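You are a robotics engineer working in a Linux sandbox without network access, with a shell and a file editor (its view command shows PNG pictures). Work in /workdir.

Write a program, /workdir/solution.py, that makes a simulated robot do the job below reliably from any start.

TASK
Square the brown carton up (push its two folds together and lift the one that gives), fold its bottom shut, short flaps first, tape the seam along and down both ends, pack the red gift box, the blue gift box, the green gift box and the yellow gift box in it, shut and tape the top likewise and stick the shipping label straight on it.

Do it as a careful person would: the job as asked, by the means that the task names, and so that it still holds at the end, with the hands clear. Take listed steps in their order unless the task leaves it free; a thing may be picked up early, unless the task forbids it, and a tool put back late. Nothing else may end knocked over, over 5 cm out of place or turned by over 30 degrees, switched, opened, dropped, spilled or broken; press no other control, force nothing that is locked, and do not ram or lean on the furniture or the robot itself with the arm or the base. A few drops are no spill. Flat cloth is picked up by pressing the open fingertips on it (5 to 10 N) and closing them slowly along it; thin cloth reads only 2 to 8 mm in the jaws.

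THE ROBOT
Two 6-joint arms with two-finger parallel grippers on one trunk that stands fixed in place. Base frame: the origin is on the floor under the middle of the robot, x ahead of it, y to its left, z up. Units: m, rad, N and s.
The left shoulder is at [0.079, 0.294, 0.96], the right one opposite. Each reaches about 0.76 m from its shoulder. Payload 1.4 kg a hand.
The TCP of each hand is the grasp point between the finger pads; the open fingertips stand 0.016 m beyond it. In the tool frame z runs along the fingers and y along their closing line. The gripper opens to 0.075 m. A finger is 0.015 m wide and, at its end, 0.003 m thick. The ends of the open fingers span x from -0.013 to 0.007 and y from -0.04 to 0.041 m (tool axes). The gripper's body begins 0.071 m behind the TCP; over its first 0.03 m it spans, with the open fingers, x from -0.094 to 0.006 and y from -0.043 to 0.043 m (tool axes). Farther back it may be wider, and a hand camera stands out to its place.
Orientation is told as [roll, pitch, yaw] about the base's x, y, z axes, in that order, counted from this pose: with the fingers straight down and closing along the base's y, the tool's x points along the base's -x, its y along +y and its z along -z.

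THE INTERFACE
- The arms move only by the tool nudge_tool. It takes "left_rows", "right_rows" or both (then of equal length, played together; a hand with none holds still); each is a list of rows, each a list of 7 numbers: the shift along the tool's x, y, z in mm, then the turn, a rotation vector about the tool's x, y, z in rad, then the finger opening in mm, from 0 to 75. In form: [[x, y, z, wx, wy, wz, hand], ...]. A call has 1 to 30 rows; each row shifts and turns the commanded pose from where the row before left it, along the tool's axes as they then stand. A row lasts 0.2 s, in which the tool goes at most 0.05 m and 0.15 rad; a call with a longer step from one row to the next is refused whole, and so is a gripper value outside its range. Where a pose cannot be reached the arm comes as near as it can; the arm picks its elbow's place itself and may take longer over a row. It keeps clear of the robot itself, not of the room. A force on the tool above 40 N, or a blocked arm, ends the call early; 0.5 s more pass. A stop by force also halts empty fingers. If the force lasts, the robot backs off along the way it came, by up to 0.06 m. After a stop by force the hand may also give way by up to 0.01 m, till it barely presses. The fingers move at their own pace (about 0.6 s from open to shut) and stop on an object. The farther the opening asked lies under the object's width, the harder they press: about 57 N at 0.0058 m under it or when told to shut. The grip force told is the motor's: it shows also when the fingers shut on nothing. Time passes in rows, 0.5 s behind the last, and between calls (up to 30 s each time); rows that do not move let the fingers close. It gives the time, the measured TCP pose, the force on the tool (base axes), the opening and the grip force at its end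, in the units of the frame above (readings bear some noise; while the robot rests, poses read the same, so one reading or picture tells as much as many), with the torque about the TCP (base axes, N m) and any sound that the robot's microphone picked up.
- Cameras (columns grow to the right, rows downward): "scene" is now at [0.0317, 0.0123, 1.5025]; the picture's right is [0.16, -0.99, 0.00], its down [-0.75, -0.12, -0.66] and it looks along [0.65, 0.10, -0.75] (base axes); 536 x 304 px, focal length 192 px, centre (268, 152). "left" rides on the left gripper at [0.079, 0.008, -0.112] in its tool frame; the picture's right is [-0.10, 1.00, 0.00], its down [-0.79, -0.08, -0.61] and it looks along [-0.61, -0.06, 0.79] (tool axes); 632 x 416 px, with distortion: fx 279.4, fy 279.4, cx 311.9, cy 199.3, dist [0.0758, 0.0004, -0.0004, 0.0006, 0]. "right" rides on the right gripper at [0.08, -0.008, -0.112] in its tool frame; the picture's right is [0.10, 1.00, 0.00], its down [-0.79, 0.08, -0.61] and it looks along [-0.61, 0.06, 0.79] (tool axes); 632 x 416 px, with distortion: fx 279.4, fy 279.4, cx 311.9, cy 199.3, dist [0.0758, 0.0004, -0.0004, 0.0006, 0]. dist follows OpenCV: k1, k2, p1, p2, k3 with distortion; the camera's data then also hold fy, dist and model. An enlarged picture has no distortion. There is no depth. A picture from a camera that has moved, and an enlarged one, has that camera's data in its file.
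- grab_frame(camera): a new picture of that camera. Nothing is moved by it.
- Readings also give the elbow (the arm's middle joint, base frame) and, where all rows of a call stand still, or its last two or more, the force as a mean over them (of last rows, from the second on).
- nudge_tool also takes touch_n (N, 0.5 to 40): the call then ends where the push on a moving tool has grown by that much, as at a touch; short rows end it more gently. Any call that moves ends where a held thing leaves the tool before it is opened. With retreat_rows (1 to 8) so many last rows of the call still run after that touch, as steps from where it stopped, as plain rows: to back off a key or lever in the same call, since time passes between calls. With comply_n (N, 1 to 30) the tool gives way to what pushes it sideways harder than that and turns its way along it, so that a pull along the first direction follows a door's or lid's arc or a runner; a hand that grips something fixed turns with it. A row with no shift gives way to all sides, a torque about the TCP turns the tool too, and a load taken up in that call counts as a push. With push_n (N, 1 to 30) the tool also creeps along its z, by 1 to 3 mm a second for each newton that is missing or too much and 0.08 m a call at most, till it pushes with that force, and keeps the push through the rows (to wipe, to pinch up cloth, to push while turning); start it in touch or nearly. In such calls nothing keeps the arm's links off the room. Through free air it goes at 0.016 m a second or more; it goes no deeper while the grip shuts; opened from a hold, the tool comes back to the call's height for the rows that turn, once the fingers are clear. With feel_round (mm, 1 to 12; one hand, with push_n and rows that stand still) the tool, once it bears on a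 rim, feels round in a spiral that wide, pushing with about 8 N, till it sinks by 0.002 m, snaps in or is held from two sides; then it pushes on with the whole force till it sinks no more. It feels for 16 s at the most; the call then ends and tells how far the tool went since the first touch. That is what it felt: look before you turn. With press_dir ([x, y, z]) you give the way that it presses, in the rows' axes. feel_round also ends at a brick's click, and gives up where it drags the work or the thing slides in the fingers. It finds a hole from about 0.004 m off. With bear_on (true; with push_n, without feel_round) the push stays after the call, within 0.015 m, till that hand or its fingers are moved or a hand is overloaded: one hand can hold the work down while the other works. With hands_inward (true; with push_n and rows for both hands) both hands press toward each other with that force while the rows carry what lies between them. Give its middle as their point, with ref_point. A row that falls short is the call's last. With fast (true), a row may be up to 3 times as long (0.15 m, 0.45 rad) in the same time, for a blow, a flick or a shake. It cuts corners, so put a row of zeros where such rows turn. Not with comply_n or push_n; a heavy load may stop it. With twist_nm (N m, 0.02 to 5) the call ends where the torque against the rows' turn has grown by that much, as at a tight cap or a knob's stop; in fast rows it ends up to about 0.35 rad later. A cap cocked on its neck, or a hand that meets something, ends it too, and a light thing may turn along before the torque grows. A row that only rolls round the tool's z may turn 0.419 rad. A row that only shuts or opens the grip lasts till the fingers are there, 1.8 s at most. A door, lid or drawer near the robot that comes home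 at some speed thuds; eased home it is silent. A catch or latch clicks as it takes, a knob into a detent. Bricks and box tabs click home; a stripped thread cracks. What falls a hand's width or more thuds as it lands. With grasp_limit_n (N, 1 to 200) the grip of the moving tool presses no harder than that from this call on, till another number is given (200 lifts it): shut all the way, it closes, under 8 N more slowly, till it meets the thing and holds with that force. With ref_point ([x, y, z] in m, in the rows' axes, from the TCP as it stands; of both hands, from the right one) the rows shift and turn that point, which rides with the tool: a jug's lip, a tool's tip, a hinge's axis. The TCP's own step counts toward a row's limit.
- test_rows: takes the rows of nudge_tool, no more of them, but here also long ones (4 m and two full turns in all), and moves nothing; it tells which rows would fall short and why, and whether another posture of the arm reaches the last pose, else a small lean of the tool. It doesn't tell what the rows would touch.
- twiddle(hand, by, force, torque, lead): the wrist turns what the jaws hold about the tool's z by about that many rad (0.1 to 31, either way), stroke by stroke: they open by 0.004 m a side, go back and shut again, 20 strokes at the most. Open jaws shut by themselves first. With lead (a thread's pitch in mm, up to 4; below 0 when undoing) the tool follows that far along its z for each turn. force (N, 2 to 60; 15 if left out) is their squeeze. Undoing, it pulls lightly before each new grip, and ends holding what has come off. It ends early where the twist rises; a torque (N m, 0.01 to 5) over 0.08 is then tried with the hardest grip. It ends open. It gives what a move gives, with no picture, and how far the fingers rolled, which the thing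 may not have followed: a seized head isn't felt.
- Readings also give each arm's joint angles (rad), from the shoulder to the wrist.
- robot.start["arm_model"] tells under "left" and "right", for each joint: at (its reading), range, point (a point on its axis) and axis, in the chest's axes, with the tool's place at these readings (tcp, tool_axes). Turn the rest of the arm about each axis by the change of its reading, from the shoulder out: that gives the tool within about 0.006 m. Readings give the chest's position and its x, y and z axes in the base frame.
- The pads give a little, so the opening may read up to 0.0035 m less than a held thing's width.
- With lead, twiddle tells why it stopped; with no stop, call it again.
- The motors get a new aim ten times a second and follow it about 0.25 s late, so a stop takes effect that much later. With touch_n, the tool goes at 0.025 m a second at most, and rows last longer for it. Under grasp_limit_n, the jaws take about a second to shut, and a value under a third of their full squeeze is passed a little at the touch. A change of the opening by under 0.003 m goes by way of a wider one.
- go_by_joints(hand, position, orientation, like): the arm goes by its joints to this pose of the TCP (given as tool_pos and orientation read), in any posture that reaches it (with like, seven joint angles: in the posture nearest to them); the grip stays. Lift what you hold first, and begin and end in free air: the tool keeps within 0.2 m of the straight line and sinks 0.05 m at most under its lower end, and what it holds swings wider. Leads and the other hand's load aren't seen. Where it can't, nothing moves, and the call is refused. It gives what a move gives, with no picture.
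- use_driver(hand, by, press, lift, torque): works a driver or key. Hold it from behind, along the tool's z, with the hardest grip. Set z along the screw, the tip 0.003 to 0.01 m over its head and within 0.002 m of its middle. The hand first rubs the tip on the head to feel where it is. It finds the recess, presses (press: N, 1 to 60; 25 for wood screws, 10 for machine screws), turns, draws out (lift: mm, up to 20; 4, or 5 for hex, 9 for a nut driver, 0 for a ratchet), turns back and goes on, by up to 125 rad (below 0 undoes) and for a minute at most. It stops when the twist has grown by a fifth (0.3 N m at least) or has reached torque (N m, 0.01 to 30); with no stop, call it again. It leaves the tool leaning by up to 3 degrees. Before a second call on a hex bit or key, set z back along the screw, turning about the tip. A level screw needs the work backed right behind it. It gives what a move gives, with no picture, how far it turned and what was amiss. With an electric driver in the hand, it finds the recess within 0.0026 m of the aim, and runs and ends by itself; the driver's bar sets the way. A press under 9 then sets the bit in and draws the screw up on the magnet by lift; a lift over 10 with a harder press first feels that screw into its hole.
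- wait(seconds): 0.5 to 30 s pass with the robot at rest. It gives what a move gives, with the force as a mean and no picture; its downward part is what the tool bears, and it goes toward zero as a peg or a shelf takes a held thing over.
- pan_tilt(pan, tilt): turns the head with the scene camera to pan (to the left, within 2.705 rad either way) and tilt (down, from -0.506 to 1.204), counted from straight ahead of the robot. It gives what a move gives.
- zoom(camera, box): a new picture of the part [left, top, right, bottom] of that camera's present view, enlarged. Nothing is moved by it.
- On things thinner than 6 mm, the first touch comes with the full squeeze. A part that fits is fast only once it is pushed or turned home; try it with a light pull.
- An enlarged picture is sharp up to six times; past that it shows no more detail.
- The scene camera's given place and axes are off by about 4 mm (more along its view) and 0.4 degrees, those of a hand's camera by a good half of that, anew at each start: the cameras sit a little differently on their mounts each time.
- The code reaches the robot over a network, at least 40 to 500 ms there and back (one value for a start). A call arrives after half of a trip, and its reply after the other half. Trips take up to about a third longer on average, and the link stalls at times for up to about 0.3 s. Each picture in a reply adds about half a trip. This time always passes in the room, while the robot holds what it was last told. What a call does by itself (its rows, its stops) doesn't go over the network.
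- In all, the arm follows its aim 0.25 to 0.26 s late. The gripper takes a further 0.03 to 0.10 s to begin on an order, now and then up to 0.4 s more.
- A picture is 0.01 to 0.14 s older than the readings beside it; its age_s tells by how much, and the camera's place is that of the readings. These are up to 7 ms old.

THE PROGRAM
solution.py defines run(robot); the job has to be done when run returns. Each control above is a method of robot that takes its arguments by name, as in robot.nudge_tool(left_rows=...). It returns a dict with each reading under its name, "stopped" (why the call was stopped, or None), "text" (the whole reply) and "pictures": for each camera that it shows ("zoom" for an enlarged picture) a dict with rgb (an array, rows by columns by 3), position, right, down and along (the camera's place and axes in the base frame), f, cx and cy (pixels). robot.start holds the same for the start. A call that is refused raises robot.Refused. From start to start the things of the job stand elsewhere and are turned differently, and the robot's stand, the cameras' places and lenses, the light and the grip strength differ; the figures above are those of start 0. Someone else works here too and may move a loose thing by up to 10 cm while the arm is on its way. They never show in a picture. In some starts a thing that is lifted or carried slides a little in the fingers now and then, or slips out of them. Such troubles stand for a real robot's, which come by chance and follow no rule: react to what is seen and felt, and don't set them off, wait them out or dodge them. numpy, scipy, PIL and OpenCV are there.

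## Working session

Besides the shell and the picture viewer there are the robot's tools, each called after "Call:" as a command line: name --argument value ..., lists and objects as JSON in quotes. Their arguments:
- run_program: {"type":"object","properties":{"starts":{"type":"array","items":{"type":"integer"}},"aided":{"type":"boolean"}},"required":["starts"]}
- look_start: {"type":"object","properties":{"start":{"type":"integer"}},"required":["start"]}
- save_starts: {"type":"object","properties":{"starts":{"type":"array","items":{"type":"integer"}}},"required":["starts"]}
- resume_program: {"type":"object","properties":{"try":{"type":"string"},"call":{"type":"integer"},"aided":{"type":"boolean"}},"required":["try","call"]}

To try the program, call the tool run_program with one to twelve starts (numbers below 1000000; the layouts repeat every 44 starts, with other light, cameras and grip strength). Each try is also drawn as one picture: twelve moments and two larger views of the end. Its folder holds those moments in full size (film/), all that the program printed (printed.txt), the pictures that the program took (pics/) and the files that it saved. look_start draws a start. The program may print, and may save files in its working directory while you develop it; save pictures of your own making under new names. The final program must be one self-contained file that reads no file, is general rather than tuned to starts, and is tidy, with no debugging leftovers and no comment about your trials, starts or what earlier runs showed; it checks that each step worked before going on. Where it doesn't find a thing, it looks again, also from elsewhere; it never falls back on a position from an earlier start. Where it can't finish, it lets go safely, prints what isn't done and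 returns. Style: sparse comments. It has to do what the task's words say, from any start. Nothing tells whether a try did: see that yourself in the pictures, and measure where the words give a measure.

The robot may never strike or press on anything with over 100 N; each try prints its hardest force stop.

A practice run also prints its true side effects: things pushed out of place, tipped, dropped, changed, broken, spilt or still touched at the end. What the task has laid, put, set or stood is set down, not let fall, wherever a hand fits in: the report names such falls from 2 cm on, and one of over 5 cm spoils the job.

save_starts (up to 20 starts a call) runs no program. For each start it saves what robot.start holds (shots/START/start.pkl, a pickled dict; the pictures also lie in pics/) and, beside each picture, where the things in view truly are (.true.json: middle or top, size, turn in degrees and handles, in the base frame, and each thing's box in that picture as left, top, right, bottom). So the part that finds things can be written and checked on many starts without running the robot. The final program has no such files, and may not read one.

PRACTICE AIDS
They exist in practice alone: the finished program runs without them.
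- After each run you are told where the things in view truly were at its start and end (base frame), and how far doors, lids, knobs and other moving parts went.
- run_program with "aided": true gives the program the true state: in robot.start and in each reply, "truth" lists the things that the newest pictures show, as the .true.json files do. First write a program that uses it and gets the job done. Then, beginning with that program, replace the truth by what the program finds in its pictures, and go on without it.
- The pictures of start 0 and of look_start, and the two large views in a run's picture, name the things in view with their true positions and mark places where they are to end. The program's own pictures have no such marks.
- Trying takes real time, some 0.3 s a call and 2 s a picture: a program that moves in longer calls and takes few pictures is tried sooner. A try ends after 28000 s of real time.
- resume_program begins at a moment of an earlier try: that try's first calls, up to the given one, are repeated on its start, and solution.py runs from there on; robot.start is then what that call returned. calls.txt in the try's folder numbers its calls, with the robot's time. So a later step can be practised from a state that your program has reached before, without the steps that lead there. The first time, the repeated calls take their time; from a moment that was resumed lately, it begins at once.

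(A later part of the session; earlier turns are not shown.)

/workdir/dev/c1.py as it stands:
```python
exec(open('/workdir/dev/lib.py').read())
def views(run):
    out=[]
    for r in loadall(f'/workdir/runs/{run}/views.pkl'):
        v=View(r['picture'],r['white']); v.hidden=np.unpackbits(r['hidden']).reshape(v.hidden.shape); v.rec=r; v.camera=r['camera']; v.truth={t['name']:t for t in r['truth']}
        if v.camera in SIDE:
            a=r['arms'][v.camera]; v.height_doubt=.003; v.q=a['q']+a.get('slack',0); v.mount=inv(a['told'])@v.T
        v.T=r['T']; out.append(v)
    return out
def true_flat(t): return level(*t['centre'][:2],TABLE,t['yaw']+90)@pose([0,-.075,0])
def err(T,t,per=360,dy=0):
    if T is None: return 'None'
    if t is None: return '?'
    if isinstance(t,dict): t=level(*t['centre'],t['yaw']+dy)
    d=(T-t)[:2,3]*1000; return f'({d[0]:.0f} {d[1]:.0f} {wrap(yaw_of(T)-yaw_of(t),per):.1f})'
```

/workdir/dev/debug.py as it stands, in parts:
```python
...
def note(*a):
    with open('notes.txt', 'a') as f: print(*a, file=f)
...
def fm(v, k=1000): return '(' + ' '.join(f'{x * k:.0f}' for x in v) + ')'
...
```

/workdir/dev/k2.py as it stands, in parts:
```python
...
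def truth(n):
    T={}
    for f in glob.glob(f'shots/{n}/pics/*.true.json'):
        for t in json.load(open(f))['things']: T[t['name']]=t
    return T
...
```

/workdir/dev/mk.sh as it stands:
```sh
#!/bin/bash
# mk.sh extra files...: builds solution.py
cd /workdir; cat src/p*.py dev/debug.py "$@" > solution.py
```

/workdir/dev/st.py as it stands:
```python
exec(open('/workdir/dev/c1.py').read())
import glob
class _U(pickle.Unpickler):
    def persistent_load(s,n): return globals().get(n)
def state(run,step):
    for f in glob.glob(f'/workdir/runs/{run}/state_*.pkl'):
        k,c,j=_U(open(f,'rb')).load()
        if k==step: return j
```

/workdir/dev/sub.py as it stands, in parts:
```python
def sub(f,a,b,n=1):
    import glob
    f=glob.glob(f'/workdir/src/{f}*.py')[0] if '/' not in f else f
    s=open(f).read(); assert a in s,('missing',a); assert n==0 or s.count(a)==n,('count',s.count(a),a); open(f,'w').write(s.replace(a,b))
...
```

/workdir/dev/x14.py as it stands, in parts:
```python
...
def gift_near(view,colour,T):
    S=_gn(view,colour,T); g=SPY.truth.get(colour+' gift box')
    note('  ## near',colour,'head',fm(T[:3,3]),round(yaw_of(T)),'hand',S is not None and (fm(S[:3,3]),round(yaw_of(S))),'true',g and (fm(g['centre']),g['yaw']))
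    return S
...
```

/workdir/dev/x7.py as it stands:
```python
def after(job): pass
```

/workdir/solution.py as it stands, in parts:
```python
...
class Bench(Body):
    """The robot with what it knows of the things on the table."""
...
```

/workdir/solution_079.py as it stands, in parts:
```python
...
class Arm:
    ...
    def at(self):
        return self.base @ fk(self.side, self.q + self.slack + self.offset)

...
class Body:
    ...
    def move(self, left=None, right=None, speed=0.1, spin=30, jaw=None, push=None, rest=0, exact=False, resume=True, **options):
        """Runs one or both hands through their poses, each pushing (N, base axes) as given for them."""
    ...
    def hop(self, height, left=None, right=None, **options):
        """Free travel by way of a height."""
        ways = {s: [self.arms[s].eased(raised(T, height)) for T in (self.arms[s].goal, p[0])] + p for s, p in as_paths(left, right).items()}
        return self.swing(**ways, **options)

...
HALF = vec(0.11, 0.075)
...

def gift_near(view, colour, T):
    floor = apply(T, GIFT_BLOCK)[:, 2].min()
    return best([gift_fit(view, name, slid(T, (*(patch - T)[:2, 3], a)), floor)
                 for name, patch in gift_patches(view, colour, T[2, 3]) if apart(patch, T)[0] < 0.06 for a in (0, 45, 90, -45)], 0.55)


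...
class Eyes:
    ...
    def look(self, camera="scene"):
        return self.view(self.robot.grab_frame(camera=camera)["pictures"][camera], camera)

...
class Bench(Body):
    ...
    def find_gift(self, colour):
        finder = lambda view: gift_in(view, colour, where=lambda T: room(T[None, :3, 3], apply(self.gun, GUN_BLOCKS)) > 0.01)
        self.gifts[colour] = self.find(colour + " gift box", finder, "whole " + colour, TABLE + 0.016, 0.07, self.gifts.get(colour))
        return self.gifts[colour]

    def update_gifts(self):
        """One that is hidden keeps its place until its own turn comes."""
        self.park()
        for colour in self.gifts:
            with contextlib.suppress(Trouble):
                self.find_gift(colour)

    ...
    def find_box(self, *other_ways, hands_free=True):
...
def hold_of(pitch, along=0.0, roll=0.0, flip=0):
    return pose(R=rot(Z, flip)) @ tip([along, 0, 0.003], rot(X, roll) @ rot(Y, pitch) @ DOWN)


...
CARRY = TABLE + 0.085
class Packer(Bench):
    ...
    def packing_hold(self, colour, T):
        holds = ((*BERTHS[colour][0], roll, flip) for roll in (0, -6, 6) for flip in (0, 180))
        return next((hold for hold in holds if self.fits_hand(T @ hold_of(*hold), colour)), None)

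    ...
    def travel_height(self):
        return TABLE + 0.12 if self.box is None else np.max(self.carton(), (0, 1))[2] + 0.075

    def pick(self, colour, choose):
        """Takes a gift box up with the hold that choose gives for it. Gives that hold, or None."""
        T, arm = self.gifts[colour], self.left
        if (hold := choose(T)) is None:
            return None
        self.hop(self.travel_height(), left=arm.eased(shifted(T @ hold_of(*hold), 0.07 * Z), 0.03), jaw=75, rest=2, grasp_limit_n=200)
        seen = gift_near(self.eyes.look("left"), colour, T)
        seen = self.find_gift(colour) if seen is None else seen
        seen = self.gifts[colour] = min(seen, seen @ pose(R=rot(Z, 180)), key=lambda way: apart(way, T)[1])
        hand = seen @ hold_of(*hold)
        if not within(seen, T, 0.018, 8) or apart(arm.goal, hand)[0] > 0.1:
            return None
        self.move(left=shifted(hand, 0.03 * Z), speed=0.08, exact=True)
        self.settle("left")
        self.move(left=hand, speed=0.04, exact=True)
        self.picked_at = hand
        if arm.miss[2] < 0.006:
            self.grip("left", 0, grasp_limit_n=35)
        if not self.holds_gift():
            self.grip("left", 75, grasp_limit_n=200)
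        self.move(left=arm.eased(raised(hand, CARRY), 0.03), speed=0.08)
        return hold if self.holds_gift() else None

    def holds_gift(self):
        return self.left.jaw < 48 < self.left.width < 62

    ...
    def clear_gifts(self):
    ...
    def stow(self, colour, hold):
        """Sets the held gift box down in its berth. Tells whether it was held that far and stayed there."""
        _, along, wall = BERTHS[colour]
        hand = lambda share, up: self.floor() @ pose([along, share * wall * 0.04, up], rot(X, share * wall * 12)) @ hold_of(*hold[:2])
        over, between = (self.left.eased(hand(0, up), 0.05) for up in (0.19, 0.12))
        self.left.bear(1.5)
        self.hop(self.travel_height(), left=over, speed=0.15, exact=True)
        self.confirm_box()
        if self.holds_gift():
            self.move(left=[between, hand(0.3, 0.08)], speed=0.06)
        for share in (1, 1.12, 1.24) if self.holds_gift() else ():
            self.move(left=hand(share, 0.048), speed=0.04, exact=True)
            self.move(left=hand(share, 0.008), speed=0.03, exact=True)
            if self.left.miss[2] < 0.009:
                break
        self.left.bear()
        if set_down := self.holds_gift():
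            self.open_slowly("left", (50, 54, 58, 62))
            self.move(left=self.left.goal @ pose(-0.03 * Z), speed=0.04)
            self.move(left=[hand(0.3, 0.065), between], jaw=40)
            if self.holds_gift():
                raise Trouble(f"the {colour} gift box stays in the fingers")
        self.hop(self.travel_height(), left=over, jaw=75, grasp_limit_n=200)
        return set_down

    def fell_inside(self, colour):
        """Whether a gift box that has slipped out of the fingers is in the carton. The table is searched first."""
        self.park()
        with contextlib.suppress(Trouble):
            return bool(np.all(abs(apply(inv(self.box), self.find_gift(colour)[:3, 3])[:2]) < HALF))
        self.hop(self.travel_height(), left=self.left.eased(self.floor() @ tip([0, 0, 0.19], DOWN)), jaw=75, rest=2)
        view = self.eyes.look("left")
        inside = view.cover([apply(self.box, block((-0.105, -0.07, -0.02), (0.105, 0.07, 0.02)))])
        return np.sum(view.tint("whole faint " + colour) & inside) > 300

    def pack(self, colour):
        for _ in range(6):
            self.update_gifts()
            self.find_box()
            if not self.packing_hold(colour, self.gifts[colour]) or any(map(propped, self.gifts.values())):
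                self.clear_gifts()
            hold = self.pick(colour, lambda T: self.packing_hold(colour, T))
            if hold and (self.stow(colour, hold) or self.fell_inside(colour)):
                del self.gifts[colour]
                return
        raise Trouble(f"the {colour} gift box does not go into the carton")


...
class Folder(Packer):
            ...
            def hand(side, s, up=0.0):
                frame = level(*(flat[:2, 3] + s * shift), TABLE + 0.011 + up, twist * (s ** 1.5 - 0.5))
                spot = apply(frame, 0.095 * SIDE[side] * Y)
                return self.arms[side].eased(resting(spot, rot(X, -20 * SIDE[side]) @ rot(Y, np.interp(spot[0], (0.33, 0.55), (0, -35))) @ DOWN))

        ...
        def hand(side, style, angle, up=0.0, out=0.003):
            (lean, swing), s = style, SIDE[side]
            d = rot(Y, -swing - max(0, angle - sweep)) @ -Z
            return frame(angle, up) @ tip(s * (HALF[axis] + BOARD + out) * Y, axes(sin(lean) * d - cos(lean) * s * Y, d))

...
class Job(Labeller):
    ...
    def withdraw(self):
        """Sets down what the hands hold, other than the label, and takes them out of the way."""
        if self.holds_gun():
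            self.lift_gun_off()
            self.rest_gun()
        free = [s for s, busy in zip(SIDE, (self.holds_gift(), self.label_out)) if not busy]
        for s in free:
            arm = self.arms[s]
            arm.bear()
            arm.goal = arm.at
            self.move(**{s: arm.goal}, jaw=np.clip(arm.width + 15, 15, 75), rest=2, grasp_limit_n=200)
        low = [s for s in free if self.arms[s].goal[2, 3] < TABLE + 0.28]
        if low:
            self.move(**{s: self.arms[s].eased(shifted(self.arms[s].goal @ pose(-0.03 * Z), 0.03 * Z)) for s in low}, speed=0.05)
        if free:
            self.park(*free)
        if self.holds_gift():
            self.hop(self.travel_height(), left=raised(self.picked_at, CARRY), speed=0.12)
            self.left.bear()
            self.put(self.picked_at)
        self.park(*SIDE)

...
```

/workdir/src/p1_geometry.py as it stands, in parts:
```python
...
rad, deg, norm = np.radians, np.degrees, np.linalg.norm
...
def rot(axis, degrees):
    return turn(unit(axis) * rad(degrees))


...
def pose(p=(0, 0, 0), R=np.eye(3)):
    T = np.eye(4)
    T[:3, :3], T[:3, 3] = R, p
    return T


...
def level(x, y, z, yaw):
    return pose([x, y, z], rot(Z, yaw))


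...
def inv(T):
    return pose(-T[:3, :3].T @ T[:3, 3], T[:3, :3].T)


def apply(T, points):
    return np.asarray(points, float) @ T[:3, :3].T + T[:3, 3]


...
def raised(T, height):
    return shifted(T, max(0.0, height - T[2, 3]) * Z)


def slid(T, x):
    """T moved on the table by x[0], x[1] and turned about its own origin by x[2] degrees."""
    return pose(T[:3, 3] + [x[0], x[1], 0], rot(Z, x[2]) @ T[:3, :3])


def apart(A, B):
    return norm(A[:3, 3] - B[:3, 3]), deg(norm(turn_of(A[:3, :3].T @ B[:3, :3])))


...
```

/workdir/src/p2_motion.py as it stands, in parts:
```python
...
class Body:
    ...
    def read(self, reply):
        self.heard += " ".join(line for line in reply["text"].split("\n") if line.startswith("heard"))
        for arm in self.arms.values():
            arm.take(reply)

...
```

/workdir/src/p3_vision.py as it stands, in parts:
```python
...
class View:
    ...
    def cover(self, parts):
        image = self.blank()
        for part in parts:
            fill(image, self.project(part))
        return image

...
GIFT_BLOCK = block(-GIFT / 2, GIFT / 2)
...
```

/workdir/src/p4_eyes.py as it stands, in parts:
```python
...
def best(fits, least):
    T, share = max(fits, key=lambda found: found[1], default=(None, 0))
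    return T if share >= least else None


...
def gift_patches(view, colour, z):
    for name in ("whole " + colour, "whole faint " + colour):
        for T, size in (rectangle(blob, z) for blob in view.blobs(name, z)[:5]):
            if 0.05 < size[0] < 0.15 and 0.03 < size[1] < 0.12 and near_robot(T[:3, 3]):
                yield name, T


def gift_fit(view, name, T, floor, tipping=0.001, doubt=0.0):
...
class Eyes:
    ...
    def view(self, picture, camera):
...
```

View /tmp/a.png

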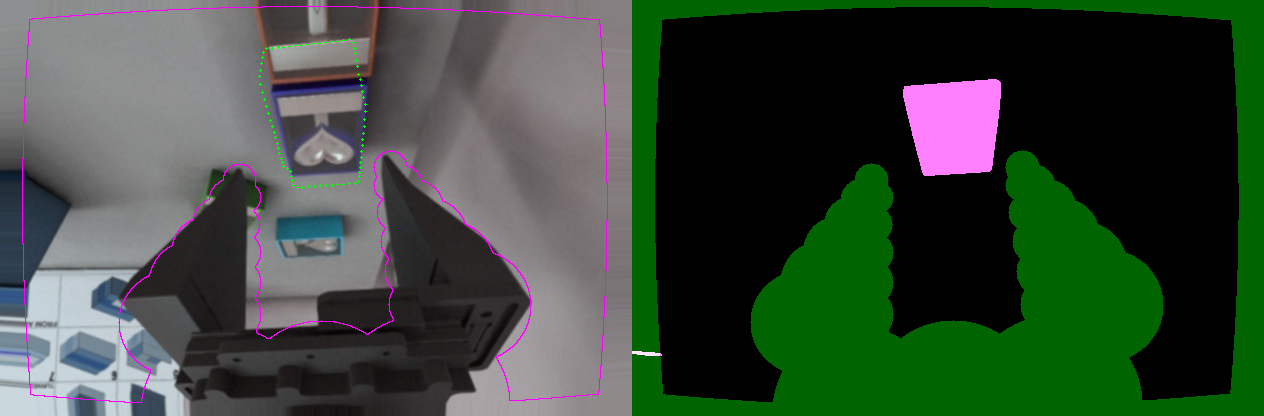

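```bash
cd /workdir; cat src/p3_vision.py
```

```text
# ---------------------------------------------------------------- vision

TINTS = {"card": (29, 14, 0.2), "tape": (31, 11, 0.55), "red": (-4, 16, 0.3), "yellow": (53, 11, 0.3),
         "green": (138, 40, 0.22), "blue": (221, 20, 0.33)}


def white_of(rgb):
    pixels = rgb[::4, ::4].reshape(-1, 3).astype(float)
    pixels = pixels[(pixels.min(1) > 0.68 * pixels.max(1)) & (pixels.max(1) < 250) & (pixels.mean(1) > 60)]
    return np.median(pixels / pixels.mean(1, keepdims=True), 0) if len(pixels) > 50 else np.ones(3)


def sample(image, px):
    return map_coordinates(image, [px[..., 1] - 0.5, px[..., 0] - 0.5], order=1, mode="nearest", output=float)


def fill(image, px, value=1):
    hull = cv2.convexHull(np.clip(px, -3000, 3000).astype(np.float32))
    cv2.fillConvexPoly(image, np.round((hull - 0.5) * 8).astype(np.int32), value, shift=3)


def patches(mask):
    found = cv2.findContours(mask, cv2.RETR_EXTERNAL, cv2.CHAIN_APPROX_NONE)[0]
    return [contour for contour in sorted(found, key=cv2.contourArea, reverse=True) if len(contour) > 11]


class View:
    """A picture without distortion or colour cast, with its camera and the pixels that the arms hide."""

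    def __init__(self, picture, white):
        R = Rotation.from_matrix(np.column_stack([picture[k] for k in ("right", "down", "along")])).as_matrix()
        self.T = pose(picture["position"], R)
        self.focal, self.centre = vec(picture["f"], picture.get("fy", picture["f"])), vec(picture["cx"], picture["cy"])
        self.rgb = (picture["rgb"] / white).astype(np.float32)
        self.hidden, self.height_doubt = self.blank(), 1e-5
        if "dist" in picture:
            K = np.array([[self.focal[0], 0, self.centre[0]], [0, self.focal[1], self.centre[1]], [0, 0, 1]])
            grid = cv2.initUndistortRectifyMap(K, vec(*picture["dist"]), None, K, self.rgb.shape[1::-1], cv2.CV_32FC1)
            self.rgb = cv2.remap(self.rgb, *grid, cv2.INTER_LINEAR, borderMode=cv2.BORDER_REPLICATE)
            self.hidden = cv2.remap(self.hidden, *grid, cv2.INTER_NEAREST, borderValue=1)
        self.rgb = cv2.GaussianBlur(self.rgb, (0, 0), 0.6)

    def blank(self):
        return np.zeros(self.rgb.shape[:2], np.uint8)

    def project(self, points):
        p = apply(inv(self.T), points)
        return p[..., :2] / np.maximum(p[..., 2:], 0.01) * self.focal + self.centre

    def on_level(self, px, z):
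        xy = (np.asarray(px, float) - self.centre) / self.focal
        ray = np.concatenate([xy, np.ones_like(xy[..., :1])], -1) @ self.T[:3, :3].T
        return self.T[:3, 3] + ray * (z - self.T[2, 3]) / np.minimum(ray[..., 2:], -0.01)

    def frames(self, px):
        return (px > 8).all(-1) & (px < vec(*self.rgb.shape[1::-1]) - 8).all(-1)

    def shows(self, px):
        return self.frames(px) & (sample(self.hidden, px) == 0)

    def hide(self, spheres):
        for p, radius, px in zip(apply(inv(self.T), spheres[:, :3]), spheres[:, 3], self.project(spheres[:, :3])):
            if p[2] > 0.04:
                cv2.circle(self.hidden, (int(px[0]), int(px[1])), int(self.focal[0] * (radius + 0.004) / p[2]), 1, -1)

    def tint(self, name):
        *manner, colour = name.split()
        hue, saturation, value = cv2.split(cv2.cvtColor(self.rgb, cv2.COLOR_RGB2HSV))
        if colour == "paper":
            mask = (saturation < 0.2) & (value > np.percentile(value, (50, 99.7)).mean())
        else:
            middle, spread, least = TINTS[colour]
            saturation *= 1 + 0.8 * ("faint" in manner)
            mask = (abs(wrap(hue - middle)) < spread) & (saturation > least) & (saturation * value > (22 if colour == "blue" else 12))
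        if "lit" in manner and mask.any():
            mask &= value > 0.62 * np.median(value[mask])
        mask = mask.astype(np.uint8)
        if "whole" in manner:
            for contour in patches(cv2.dilate(mask, None, iterations=3)):
                cv2.fillConvexPoly(mask, cv2.convexHull(contour), 1)
            mask = cv2.erode(mask, None, iterations=3)
        return mask

    def blobs(self, name, z, least=1):
        """The patches of a colour, largest first, each as its outline on the level z."""
        mask = cv2.morphologyEx(self.tint(name), cv2.MORPH_OPEN, cv2.getStructuringElement(cv2.MORPH_ELLIPSE, (least, least)))
        return [self.on_level(contour[:, 0] + 0.5, z) for contour in patches(mask)]

    def cover(self, parts):
        image = self.blank()
        for part in parts:
            fill(image, self.project(part))
        return image

    def outline(self, parts):
        """Visible points on the outline of convex parts, as weights of their corners, with outward normals."""
        corners = np.concatenate(parts)
        px, weights, normals, first = self.project(corners), [], [], 0
        for part in parts:
            ring = first + cv2.convexHull(px[first:first + len(part)].astype(np.float32), returnPoints=False)[:, 0]
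            first += len(part)
            for i, j in zip(ring, np.roll(ring, -1)):
                n = min(int(norm(px[j] - px[i]) / 6 + 0.4), 60)
                for t in (np.arange(n) + 0.5) / max(n, 1):
                    weights.append(np.bincount([i, j], [1 - t, t], len(corners)))
                    normals.append(unit(px[j] - px[i])[::-1] * [1, -1])
        weights, normals = np.reshape(weights, (-1, len(corners))), np.reshape(normals, (-1, 2))
        at = self.project(weights @ corners)
        cover = self.cover(parts)
        keep = self.shows(at) & (sample(cover, at + 2 * normals) + sample(cover, at + 6 * normals) < 0.5)
        return weights[keep], normals[keep], at[keep]

    def match(self, parts, mask, reach):
        """Pairs outline points with the nearest place where the colour ends."""
        weights, normals, at = self.outline(parts)
        steps = np.arange(-reach - 3, reach + 3.1, 0.25)
        lines = at[:, None] + normals[:, None] * steps[:, None]
        inside = sample(mask, lines)
        colour = np.stack([sample(self.rgb[..., k], lines) for k in range(3)], -1)
        change = norm(colour[:, 9:-15] - colour[:, 15:-9], axis=-1) * (inside[:, :-24] - inside[:, 24:] > 0.5)
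        change *= self.shows(lines[:, 24:]) * (1 - 0.3 * (steps[12:-12] / (reach + 6)) ** 2)
        found = change.max(1) > 6
        return weights[found], normals[found], (at + normals * steps[12 + change.argmax(1), None])[found], len(at)


def fit(targets, shape, spread, reaches=(14, 7, 3)):
    """Fits x so that, for each (view, colour) of targets, the convex parts in shape(x) end where that colour does.

    Gives x and the share of the outlines that agrees."""
    x, masks = np.zeros(len(spread)), [view.tint(name) for view, name in targets]

    def misses(x):
        return np.concatenate([np.sum((view.project(w @ np.concatenate(parts)) - to) * n, 1)
                               for (view, _), parts, (w, n, to, _) in zip(targets, shape(x), pairs)])

    def cost(x):
        off = misses(x) / scale
        return np.r_[np.sign(off) * np.sqrt(np.log1p(off * off)) * 0.4, x / spread]

    for reach in reaches:
        scale = reach / 3
        pairs = [view.match(parts, mask, reach) for (view, _), parts, mask in zip(targets, shape(x), masks)]
        x = least_squares(cost, x, x_scale=spread, max_nfev=12).x
    return x, np.sum(abs(misses(x)) < 2) / max(sum(p[3] for p in pairs), 20)


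def fit_on_table(view, model, T, reaches=(14, 7, 3)):
    """Slides and turns a model, given as convex parts by colour, from the pose T onto its picture."""
    moved = lambda x: shifted(slid(T, x), x[3] * Z)
    x, share = fit([(view, name) for name in model], lambda x: placed(model, moved(x)), vec(0.03, 0.03, 15, view.height_doubt), reaches)
    return moved(x), share


def placed(model, T):
    return [[apply(T, part) for part in parts] for parts in model.values()]


def rectangle(points, z):
    """Pose (x along the longer side) and size of the least rectangle round level points."""
    (x, y), (a, b), yaw = cv2.minAreaRect(points[:, :2].astype(np.float32))
    return level(x, y, z, wrap(yaw + 90 * (a < b), 180)), vec(max(a, b), min(a, b))


# ---------------------------------------------------------------- shapes

BOARD, FLAP = 0.0035, 0.0755
HALF = vec(0.11, 0.075)
HINGE = (0.042, 0.0455)
GIFT = vec(0.08, 0.056, 0.032)
GIFT_BLOCK = block(-GIFT / 2, GIFT / 2)
COLOURS = ("red", "blue", "green", "yellow")
LABEL = block((-0.057, -0.038, 0), (0.057, 0.038, 0))
LABEL_HEIGHT, PINCH = TABLE + 0.075, vec(-0.042, 0, 0)
FEEDER = block((-0.057, -0.06, -0.075), (0.085, 0.06, 0))
GUN_HEIGHT = TABLE + 0.029
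ROLL, ROLLER, GRASP = vec(0.037, 0.0085, 0.024), vec(0.1415, -0.0505, 0), vec(-0.04, -0.018, 0)
ROLLER_RADIUS = 0.0125
HANDLE = block((-0.151, -0.0285, -0.0135), (-0.023, -0.0075, 0.0135))
GUN = {"red": [HANDLE], "card": [drum(*ROLL[:2], 0.054, -ROLL[2], ROLL[2])]}
TAPE_RUN = np.array([[x, y, z] for x, y in ((0.085, 0.005), (0.133, -0.059), (0.15, -0.045)) for z in (-ROLL[2], ROLL[2])])
GUN_WITH_TAPE = {**GUN, "tape": GUN["card"] + [drum(*ROLLER[:2], ROLLER_RADIUS, -ROLL[2], ROLL[2]), TAPE_RUN]}
GUN_ON_SIDE = {"red": [HANDLE * [1, 1, 1.22]], "card": GUN_WITH_TAPE["tape"]}
GUN_BLOCKS = np.array([HANDLE, block((-0.03, -0.046, -0.029), (0.091, 0.063, 0.029)), block((0.09, -0.063, -0.029), (0.155, -0.02, 0.029))])
FLAT_BLOCK = block((-0.122, -0.185, 0), (0.122, 0.185, 0.03))
OPEN, SPRUNG, SHUT = vec(0, 0, 0, 0), vec(89, 52, 89, 52), vec(90, 90, 90, 90)


def carton_parts(upper=OPEN, lower=OPEN, corner=90):
    """Four walls, four upper and four lower flaps, each in the order +x, +y, -x, -y. The seam runs along x."""
    slant = HALF[1] * vec(cos(corner), sin(corner), 0)
    walls, flaps = [], {1: [], -1: []}
    for k, (middle, along) in enumerate(((HALF[0] * X, slant), (slant, -X), (-HALF[0] * X, -slant), (-slant, X))):
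        frame, half, hinge = pose(middle, axes(Z, along)) @ pose(-BOARD / 2 * Y), HALF[1 - k % 2], HINGE[k % 2]
        walls.append(apply(frame, block((-half, -BOARD / 2, -hinge), (half, BOARD / 2, hinge))))
        for end, angles in ((1, upper), (-1, lower)):
            flap = block((0.003 - half, -BOARD / 2, 0), (half - 0.003, BOARD / 2, end * FLAP))
            flaps[end].append(apply(frame @ pose(end * hinge * Z, rot(X, -end * angles[k])), flap))
    return np.array(walls + flaps[1] + flaps[-1])


def gun_rolled(angle):
    """The gun as it rests on the level 0 when it is rolled about its handle by this angle."""
    shell = np.concatenate([HANDLE, *GUN_WITH_TAPE["tape"][:2]]) * [1, 1, 1.15]
    rests = [pose(-(shell @ R[2]).min() * Z, R) for R in (rot(Y, pitch) @ rot(X, angle) for pitch in range(-30, 11))]
    return min(rests, key=lambda T: apply(T, 0.015 * X)[2])


def lying(angle):
    """The pose of the carton, opened by this angle, in the frame of the flat one."""
    return pose([0, 0.072 - HALF[1] * cos(angle), BOARD + HALF[1] * sin(angle)], axes(-X, Y))


def sheet(half, y0, z0, y1, z1):
    return np.array([[x, y, z] for x in (-half, half) for y, z in ((y0, z0), (y1, z1))]) / 1000


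# The upper faces of the flat carton, from the table under its middle; its slots lie toward +y.
FLAT = np.array([sheet(121.5, -182, 12.3, 32, 12.3), sheet(45.5, -185, 12.3, 35, 12.3), sheet(118, 32, 12.3, 182, 7),
                 sheet(42, 35, 12.3, 185, 7), sheet(121.5, 32, 3.5, 182, 3.5)])
```

```bash
cd /workdir; ls runs/*/views.pkl | sed 's/_start.*//' | uniq -c | tail -15; cat > /tmp/t2.py <<'E'
exec(open('/workdir/dev/st.py').read())
import copy
def gift_near2(view, colour, T, others):
    view.hidden |= view.cover([apply(other, 1.15 * GIFT_BLOCK) for other in others if apart(other, view.T)[0] < apart(T, view.T)[0]])
    floor = apply(T, GIFT_BLOCK)[:, 2].min()
    return best([gift_fit(view, name, slid(T, (*(start - T)[:2, 3], a)), floor)
                 for name, patch in gift_patches(view, colour, T[2, 3]) if apart(patch, T)[0] < 0.06
                 for start, a in ((T, 0), (patch, 0), (patch, 45), (patch, 90), (patch, -45))], 0.55)
rng=np.random.default_rng(0)
out=[]
for run in sys.argv[1:]:
    for v in views(run):
        if v.camera!='left' or not v.rec['by'].startswith('pick'): continue
        G={k.split()[0]:level(*t['centre'],t['yaw']+90) for k,t in v.truth.items() if 'gift' in k and 'goal' not in k and t['tilt']<5}
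        a=v.rec['arms']['left']; p=a['goal'][:3,3]
        if not G: continue
        c=min(G,key=lambda c:norm((G[c][:3,3]-p)[:2]))
        if norm((G[c][:3,3]-p)[:2])>.05: continue
        d=(*rng.normal(0,.004,2),0); N={k:slid(T,d) for k,T in G.items()}
        A=gift_near(v,c,N[c]); B=gift_near2(copy.deepcopy(v),c,N[c],N.values())
        e=lambda S: 99 if S is None else norm((S-G[c])[:2,3])*1000
        out.append((e(A),e(B)))
        if max(out[-1])>9 or abs(e(A)-e(B))>2: print(run,v.rec['call'],c,err(A,G[c],180),err(B,G[c],180))
o=np.array(out); print(len(o),np.median(o,0),o.max(0))
E
R=$(ls -d runs/081_* | xargs -n1 basename); R2=$(ls -d runs/072_* | xargs -n1 basename); (timeout 500 python3 /tmp/t2.py $R > /tmp/o1 2>&1 &  timeout 500 python3 /tmp/t2.py $R2 > /tmp/o2 2>&1; wait); cat /tmp/o1 /tmp/o2
```

```text
     10 runs/065
      1 runs/066
      1 runs/067
      1 runs/068
      2 runs/070
      1 runs/071
     12 runs/072
      1 runs/073
      1 runs/074
      1 runs/075
      1 runs/076
      1 runs/077
      1 runs/078
      1 runs/080
     12 runs/081
081_start163 364 red (25 2 0.4) (8 1 0.7)
081_start163 372 red (24 1 0.3) (8 1 0.7)
081_start165 419 yellow (-2 9 1.2) (-2 9 1.2)
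081_start167 105 green (-9 -5 0.0) (-9 -5 0.1)
081_start167 346 red (-9 -3 0.4) (-8 -2 0.5)
081_start167 440 yellow (-9 -3 -0.6) (-9 -3 -0.6)
081_start179 336 red (9 -3 -0.2) (9 -3 -0.2)
081_start179 359 blue (7 -9 -0.2) (7 -9 -0.2)
081_start179 366 blue (6 -8 -0.5) (7 -10 -0.6)
081_start179 386 green (7 -6 0.2) (7 -6 0.2)
081_start179 407 yellow (9 -4 -0.3) (9 -4 -0.3)
92 [5.6045 5.5995] [24.7894 11.5458]
072_start101 378 blue (7 6 -0.2) (7 6 -0.2)
072_start104 98 blue (-9 9 1.0) (-9 9 1.0)
072_start104 117 green (-8 10 0.7) (-8 10 0.6)
072_start118 73 blue (10 -0 0.3) (10 -0 0.3)
072_start118 92 yellow (9 3 0.4) (9 3 0.4)
072_start118 360 red (10 -1 -0.1) (10 -1 -0.1)
072_start118 383 blue (15 3 -0.3) (15 3 -0.3)
072_start118 406 green (14 3 0.2) (14 3 -0.0)
072_start118 421 green (11 3 -0.3) (11 3 -0.2)
072_start118 442 yellow (11 1 0.2) (11 1 0.2)
072_start95 72 yellow (-2 9 0.1) (-3 9 0.1)
072_start95 91 blue (-2 10 -0.2) (-2 10 -0.2)
072_start95 110 red (-2 11 0.6) (-2 11 0.6)
072_start95 350 red (-1 9 0.9) (-1 9 0.9)
072_start95 395 green (-1 10 0.2) (-1 10 0.2)
072_start95 416 yellow (-2 10 0.1) (-2 10 0.1)
072_start99 92 blue (9 -2 -0.2) (9 -2 -0.2)
072_start99 113 blue (12 -6 -0.1) (12 -6 -0.1)
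072_start99 132 green (8 -4 0.0) (8 -4 -0.0)
072_start99 150 red (9 -3 -0.7) (9 -2 -0.3)
072_start99 169 yellow (8 -7 -0.3) (8 -7 -0.3)
072_start99 422 red (11 -4 -0.5) (11 -4 -0.4)
072_start99 446 blue (11 -6 -0.8) (11 -6 -0.8)
072_start99 469 green (11 -7 -0.3) (11 -7 -0.3)
072_start99 490 yellow (9 -5 0.1) (9 -5 0.1)
072_start99 507 yellow (9 -5 -0.3) (9 -5 -0.3)
79 [4.8858 4.8849] [15.1582 15.1521]
```

```bash
cd /workdir; cat dev/sub.py; grep -n "def raised" -A4 src/p1_geometry.py; cat > /tmp/e.py <<'E'
exec(open('/workdir/dev/sub.py').read())
sub('p4','''def gift_near(view, colour, T):
    floor = apply(T, GIFT_BLOCK)[:, 2].min()
    return best([gift_fit(view, name, slid(T, (*(patch - T)[:2, 3], a)), floor)
                 for name, patch in gift_patches(view, colour, T[2, 3]) if apart(patch, T)[0] < 0.06 for a in (0, 45, 90, -45)], 0.55)
''','''def gift_near(view, colour, T, others):
    """A gift box from close by, where others that stand before it may hide a part."""
    view.hidden |= view.cover([apply(other, 1.15 * GIFT_BLOCK) for other in others if apart(other, view.T)[0] < apart(T, view.T)[0]])
    floor = apply(T, GIFT_BLOCK)[:, 2].min()
    return best([gift_fit(view, name, slid(T, (*(start - T)[:2, 3], a)), floor)
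                 for name, patch in gift_patches(view, colour, T[2, 3]) if apart(patch, T)[0] < 0.06
                 for start, a in ((T, 0), (patch, 0), (patch, 45), (patch, 90), (patch, -45))], 0.55)
''')
sub('p6','gift_near(self.eyes.look("left"), colour, T)','gift_near(self.eyes.look("left"), colour, T, self.gifts.values())')
sub('p6','''        hand = lambda share, up: self.floor() @ pose([along, share * wall * 0.04, up], rot(X, share * wall * 12)) @ hold_of(*hold[:2])
''','''        hand = lambda share, up, back=0: self.floor() @ pose([along - back, share * wall * 0.04, up], rot(X, share * wall * 12)) @ hold_of(*hold[:2])
''')
sub('p6','''        for share in (1, 1.12, 1.24) if self.holds_gift() else ():
            self.move(left=hand(share, 0.048), speed=0.04, exact=True)
            self.move(left=hand(share, 0.008), speed=0.03, exact=True)
''','''        for share, back in ((1, 0), (1.12, 0.002), (1.24, 0.006), (1.12, 0.014)) if self.holds_gift() else ():
            self.move(left=hand(share, 0.048, back), speed=0.04, exact=True)
            self.move(left=hand(share, 0.008, back), speed=0.03, exact=True)
''')
sub('p6','''            self.move(left=self.left.goal @ pose(-0.03 * Z), speed=0.04)
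''','''            self.move(left=raised(self.left.goal, self.left.at[2, 3]) @ pose(-0.03 * Z), speed=0.04)
''')
sub('p6','''    def fell_inside(self, colour):''','''    def in_carton(self, T):
        return bool(np.all(abs(apply(inv(self.box), T[:3, 3])[:2]) < HALF))

    def fell_inside(self, colour):''')
sub('p6','''            return bool(np.all(abs(apply(inv(self.box), self.find_gift(colour)[:3, 3])[:2]) < HALF))''','''            return self.in_carton(self.find_gift(colour))''')
sub('p6','''    def pack(self, colour):
        for _ in range(6):
            self.update_gifts()
            self.find_box()
            if not self.packing_hold(colour, self.gifts[colour]) or any(map(propped, self.gifts.values())):
                self.clear_gifts()
            hold = self.pick(colour, lambda T: self.packing_hold(colour, T))
            if hold and (self.stow(colour, hold) or self.fell_inside(colour)):
''','''    def bring_in(self, colour):
        if not self.packing_hold(colour, self.gifts[colour]) or any(map(propped, self.gifts.values())):
            self.clear_gifts()
        hold = self.pick(colour, lambda T: self.packing_hold(colour, T))
        return hold and (self.stow(colour, hold) or self.fell_inside(colour))

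    def pack(self, colour):
        for _ in range(6):
            self.update_gifts()
            self.find_box()
            if self.in_carton(self.gifts[colour]) or self.bring_in(colour):
''')
sub('p9','self.hop(self.travel_height(), left=raised(self.picked_at, CARRY), speed=0.12)','self.hop(self.travel_height() + 0.04, left=raised(self.picked_at, CARRY), speed=0.12)')
E
python3 /tmp/e.py; diff <(cat src/p*.py) solution_079.py | grep -c '^[<>]'; cat dev/s.sh
```

```text
def sub(f,a,b,n=1):
    import glob
    f=glob.glob(f'/workdir/src/{f}*.py')[0] if '/' not in f else f
    s=open(f).read(); assert a in s,('missing',a); assert n==0 or s.count(a)==n,('count',s.count(a),a); open(f,'w').write(s.replace(a,b))
def between(f,a,b,new):
    import glob
    f=glob.glob(f'/workdir/src/{f}*.py')[0] if '/' not in f else f
    s=open(f).read(); i=s.index(a); j=s.index(b,i+1) if b else len(s); open(f,'w').write(s[:i]+new+s[j:])
93:def raised(T, height):
94-    return shifted(T, max(0.0, height - T[2, 3]) * Z)
95-
96-
97-def slid(T, x):
50
# summary of a multi-start run
cd /workdir; for d in $(ls -d runs/$1_* | sort -V); do echo "$(basename $d): $(grep '^==' $d/notes.txt | tail -1)"; grep -E "FAILED|## label|   > (stopped|.* out of reach)" $d/notes.txt | cut -c1-${W:-210} | sed 's/^/     /'; done
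```

```bash
cd /workdir; cat > dev/x15.py <<'E'
_ag=Bench.agrees
def ag(job,seen,T):
    r=_ag(job,seen,T); note('  ## agrees',r,round(apart(seen,T)[0]*1000),round(apart(seen,T)[1]),fm(T[:3,3])); return r
Bench.agrees=ag
E
bash dev/mk.sh dev/x7.py dev/x15.py; python3 -c "
import ast;ast.parse(open('solution.py').read())"
```

```text
(no output)
```

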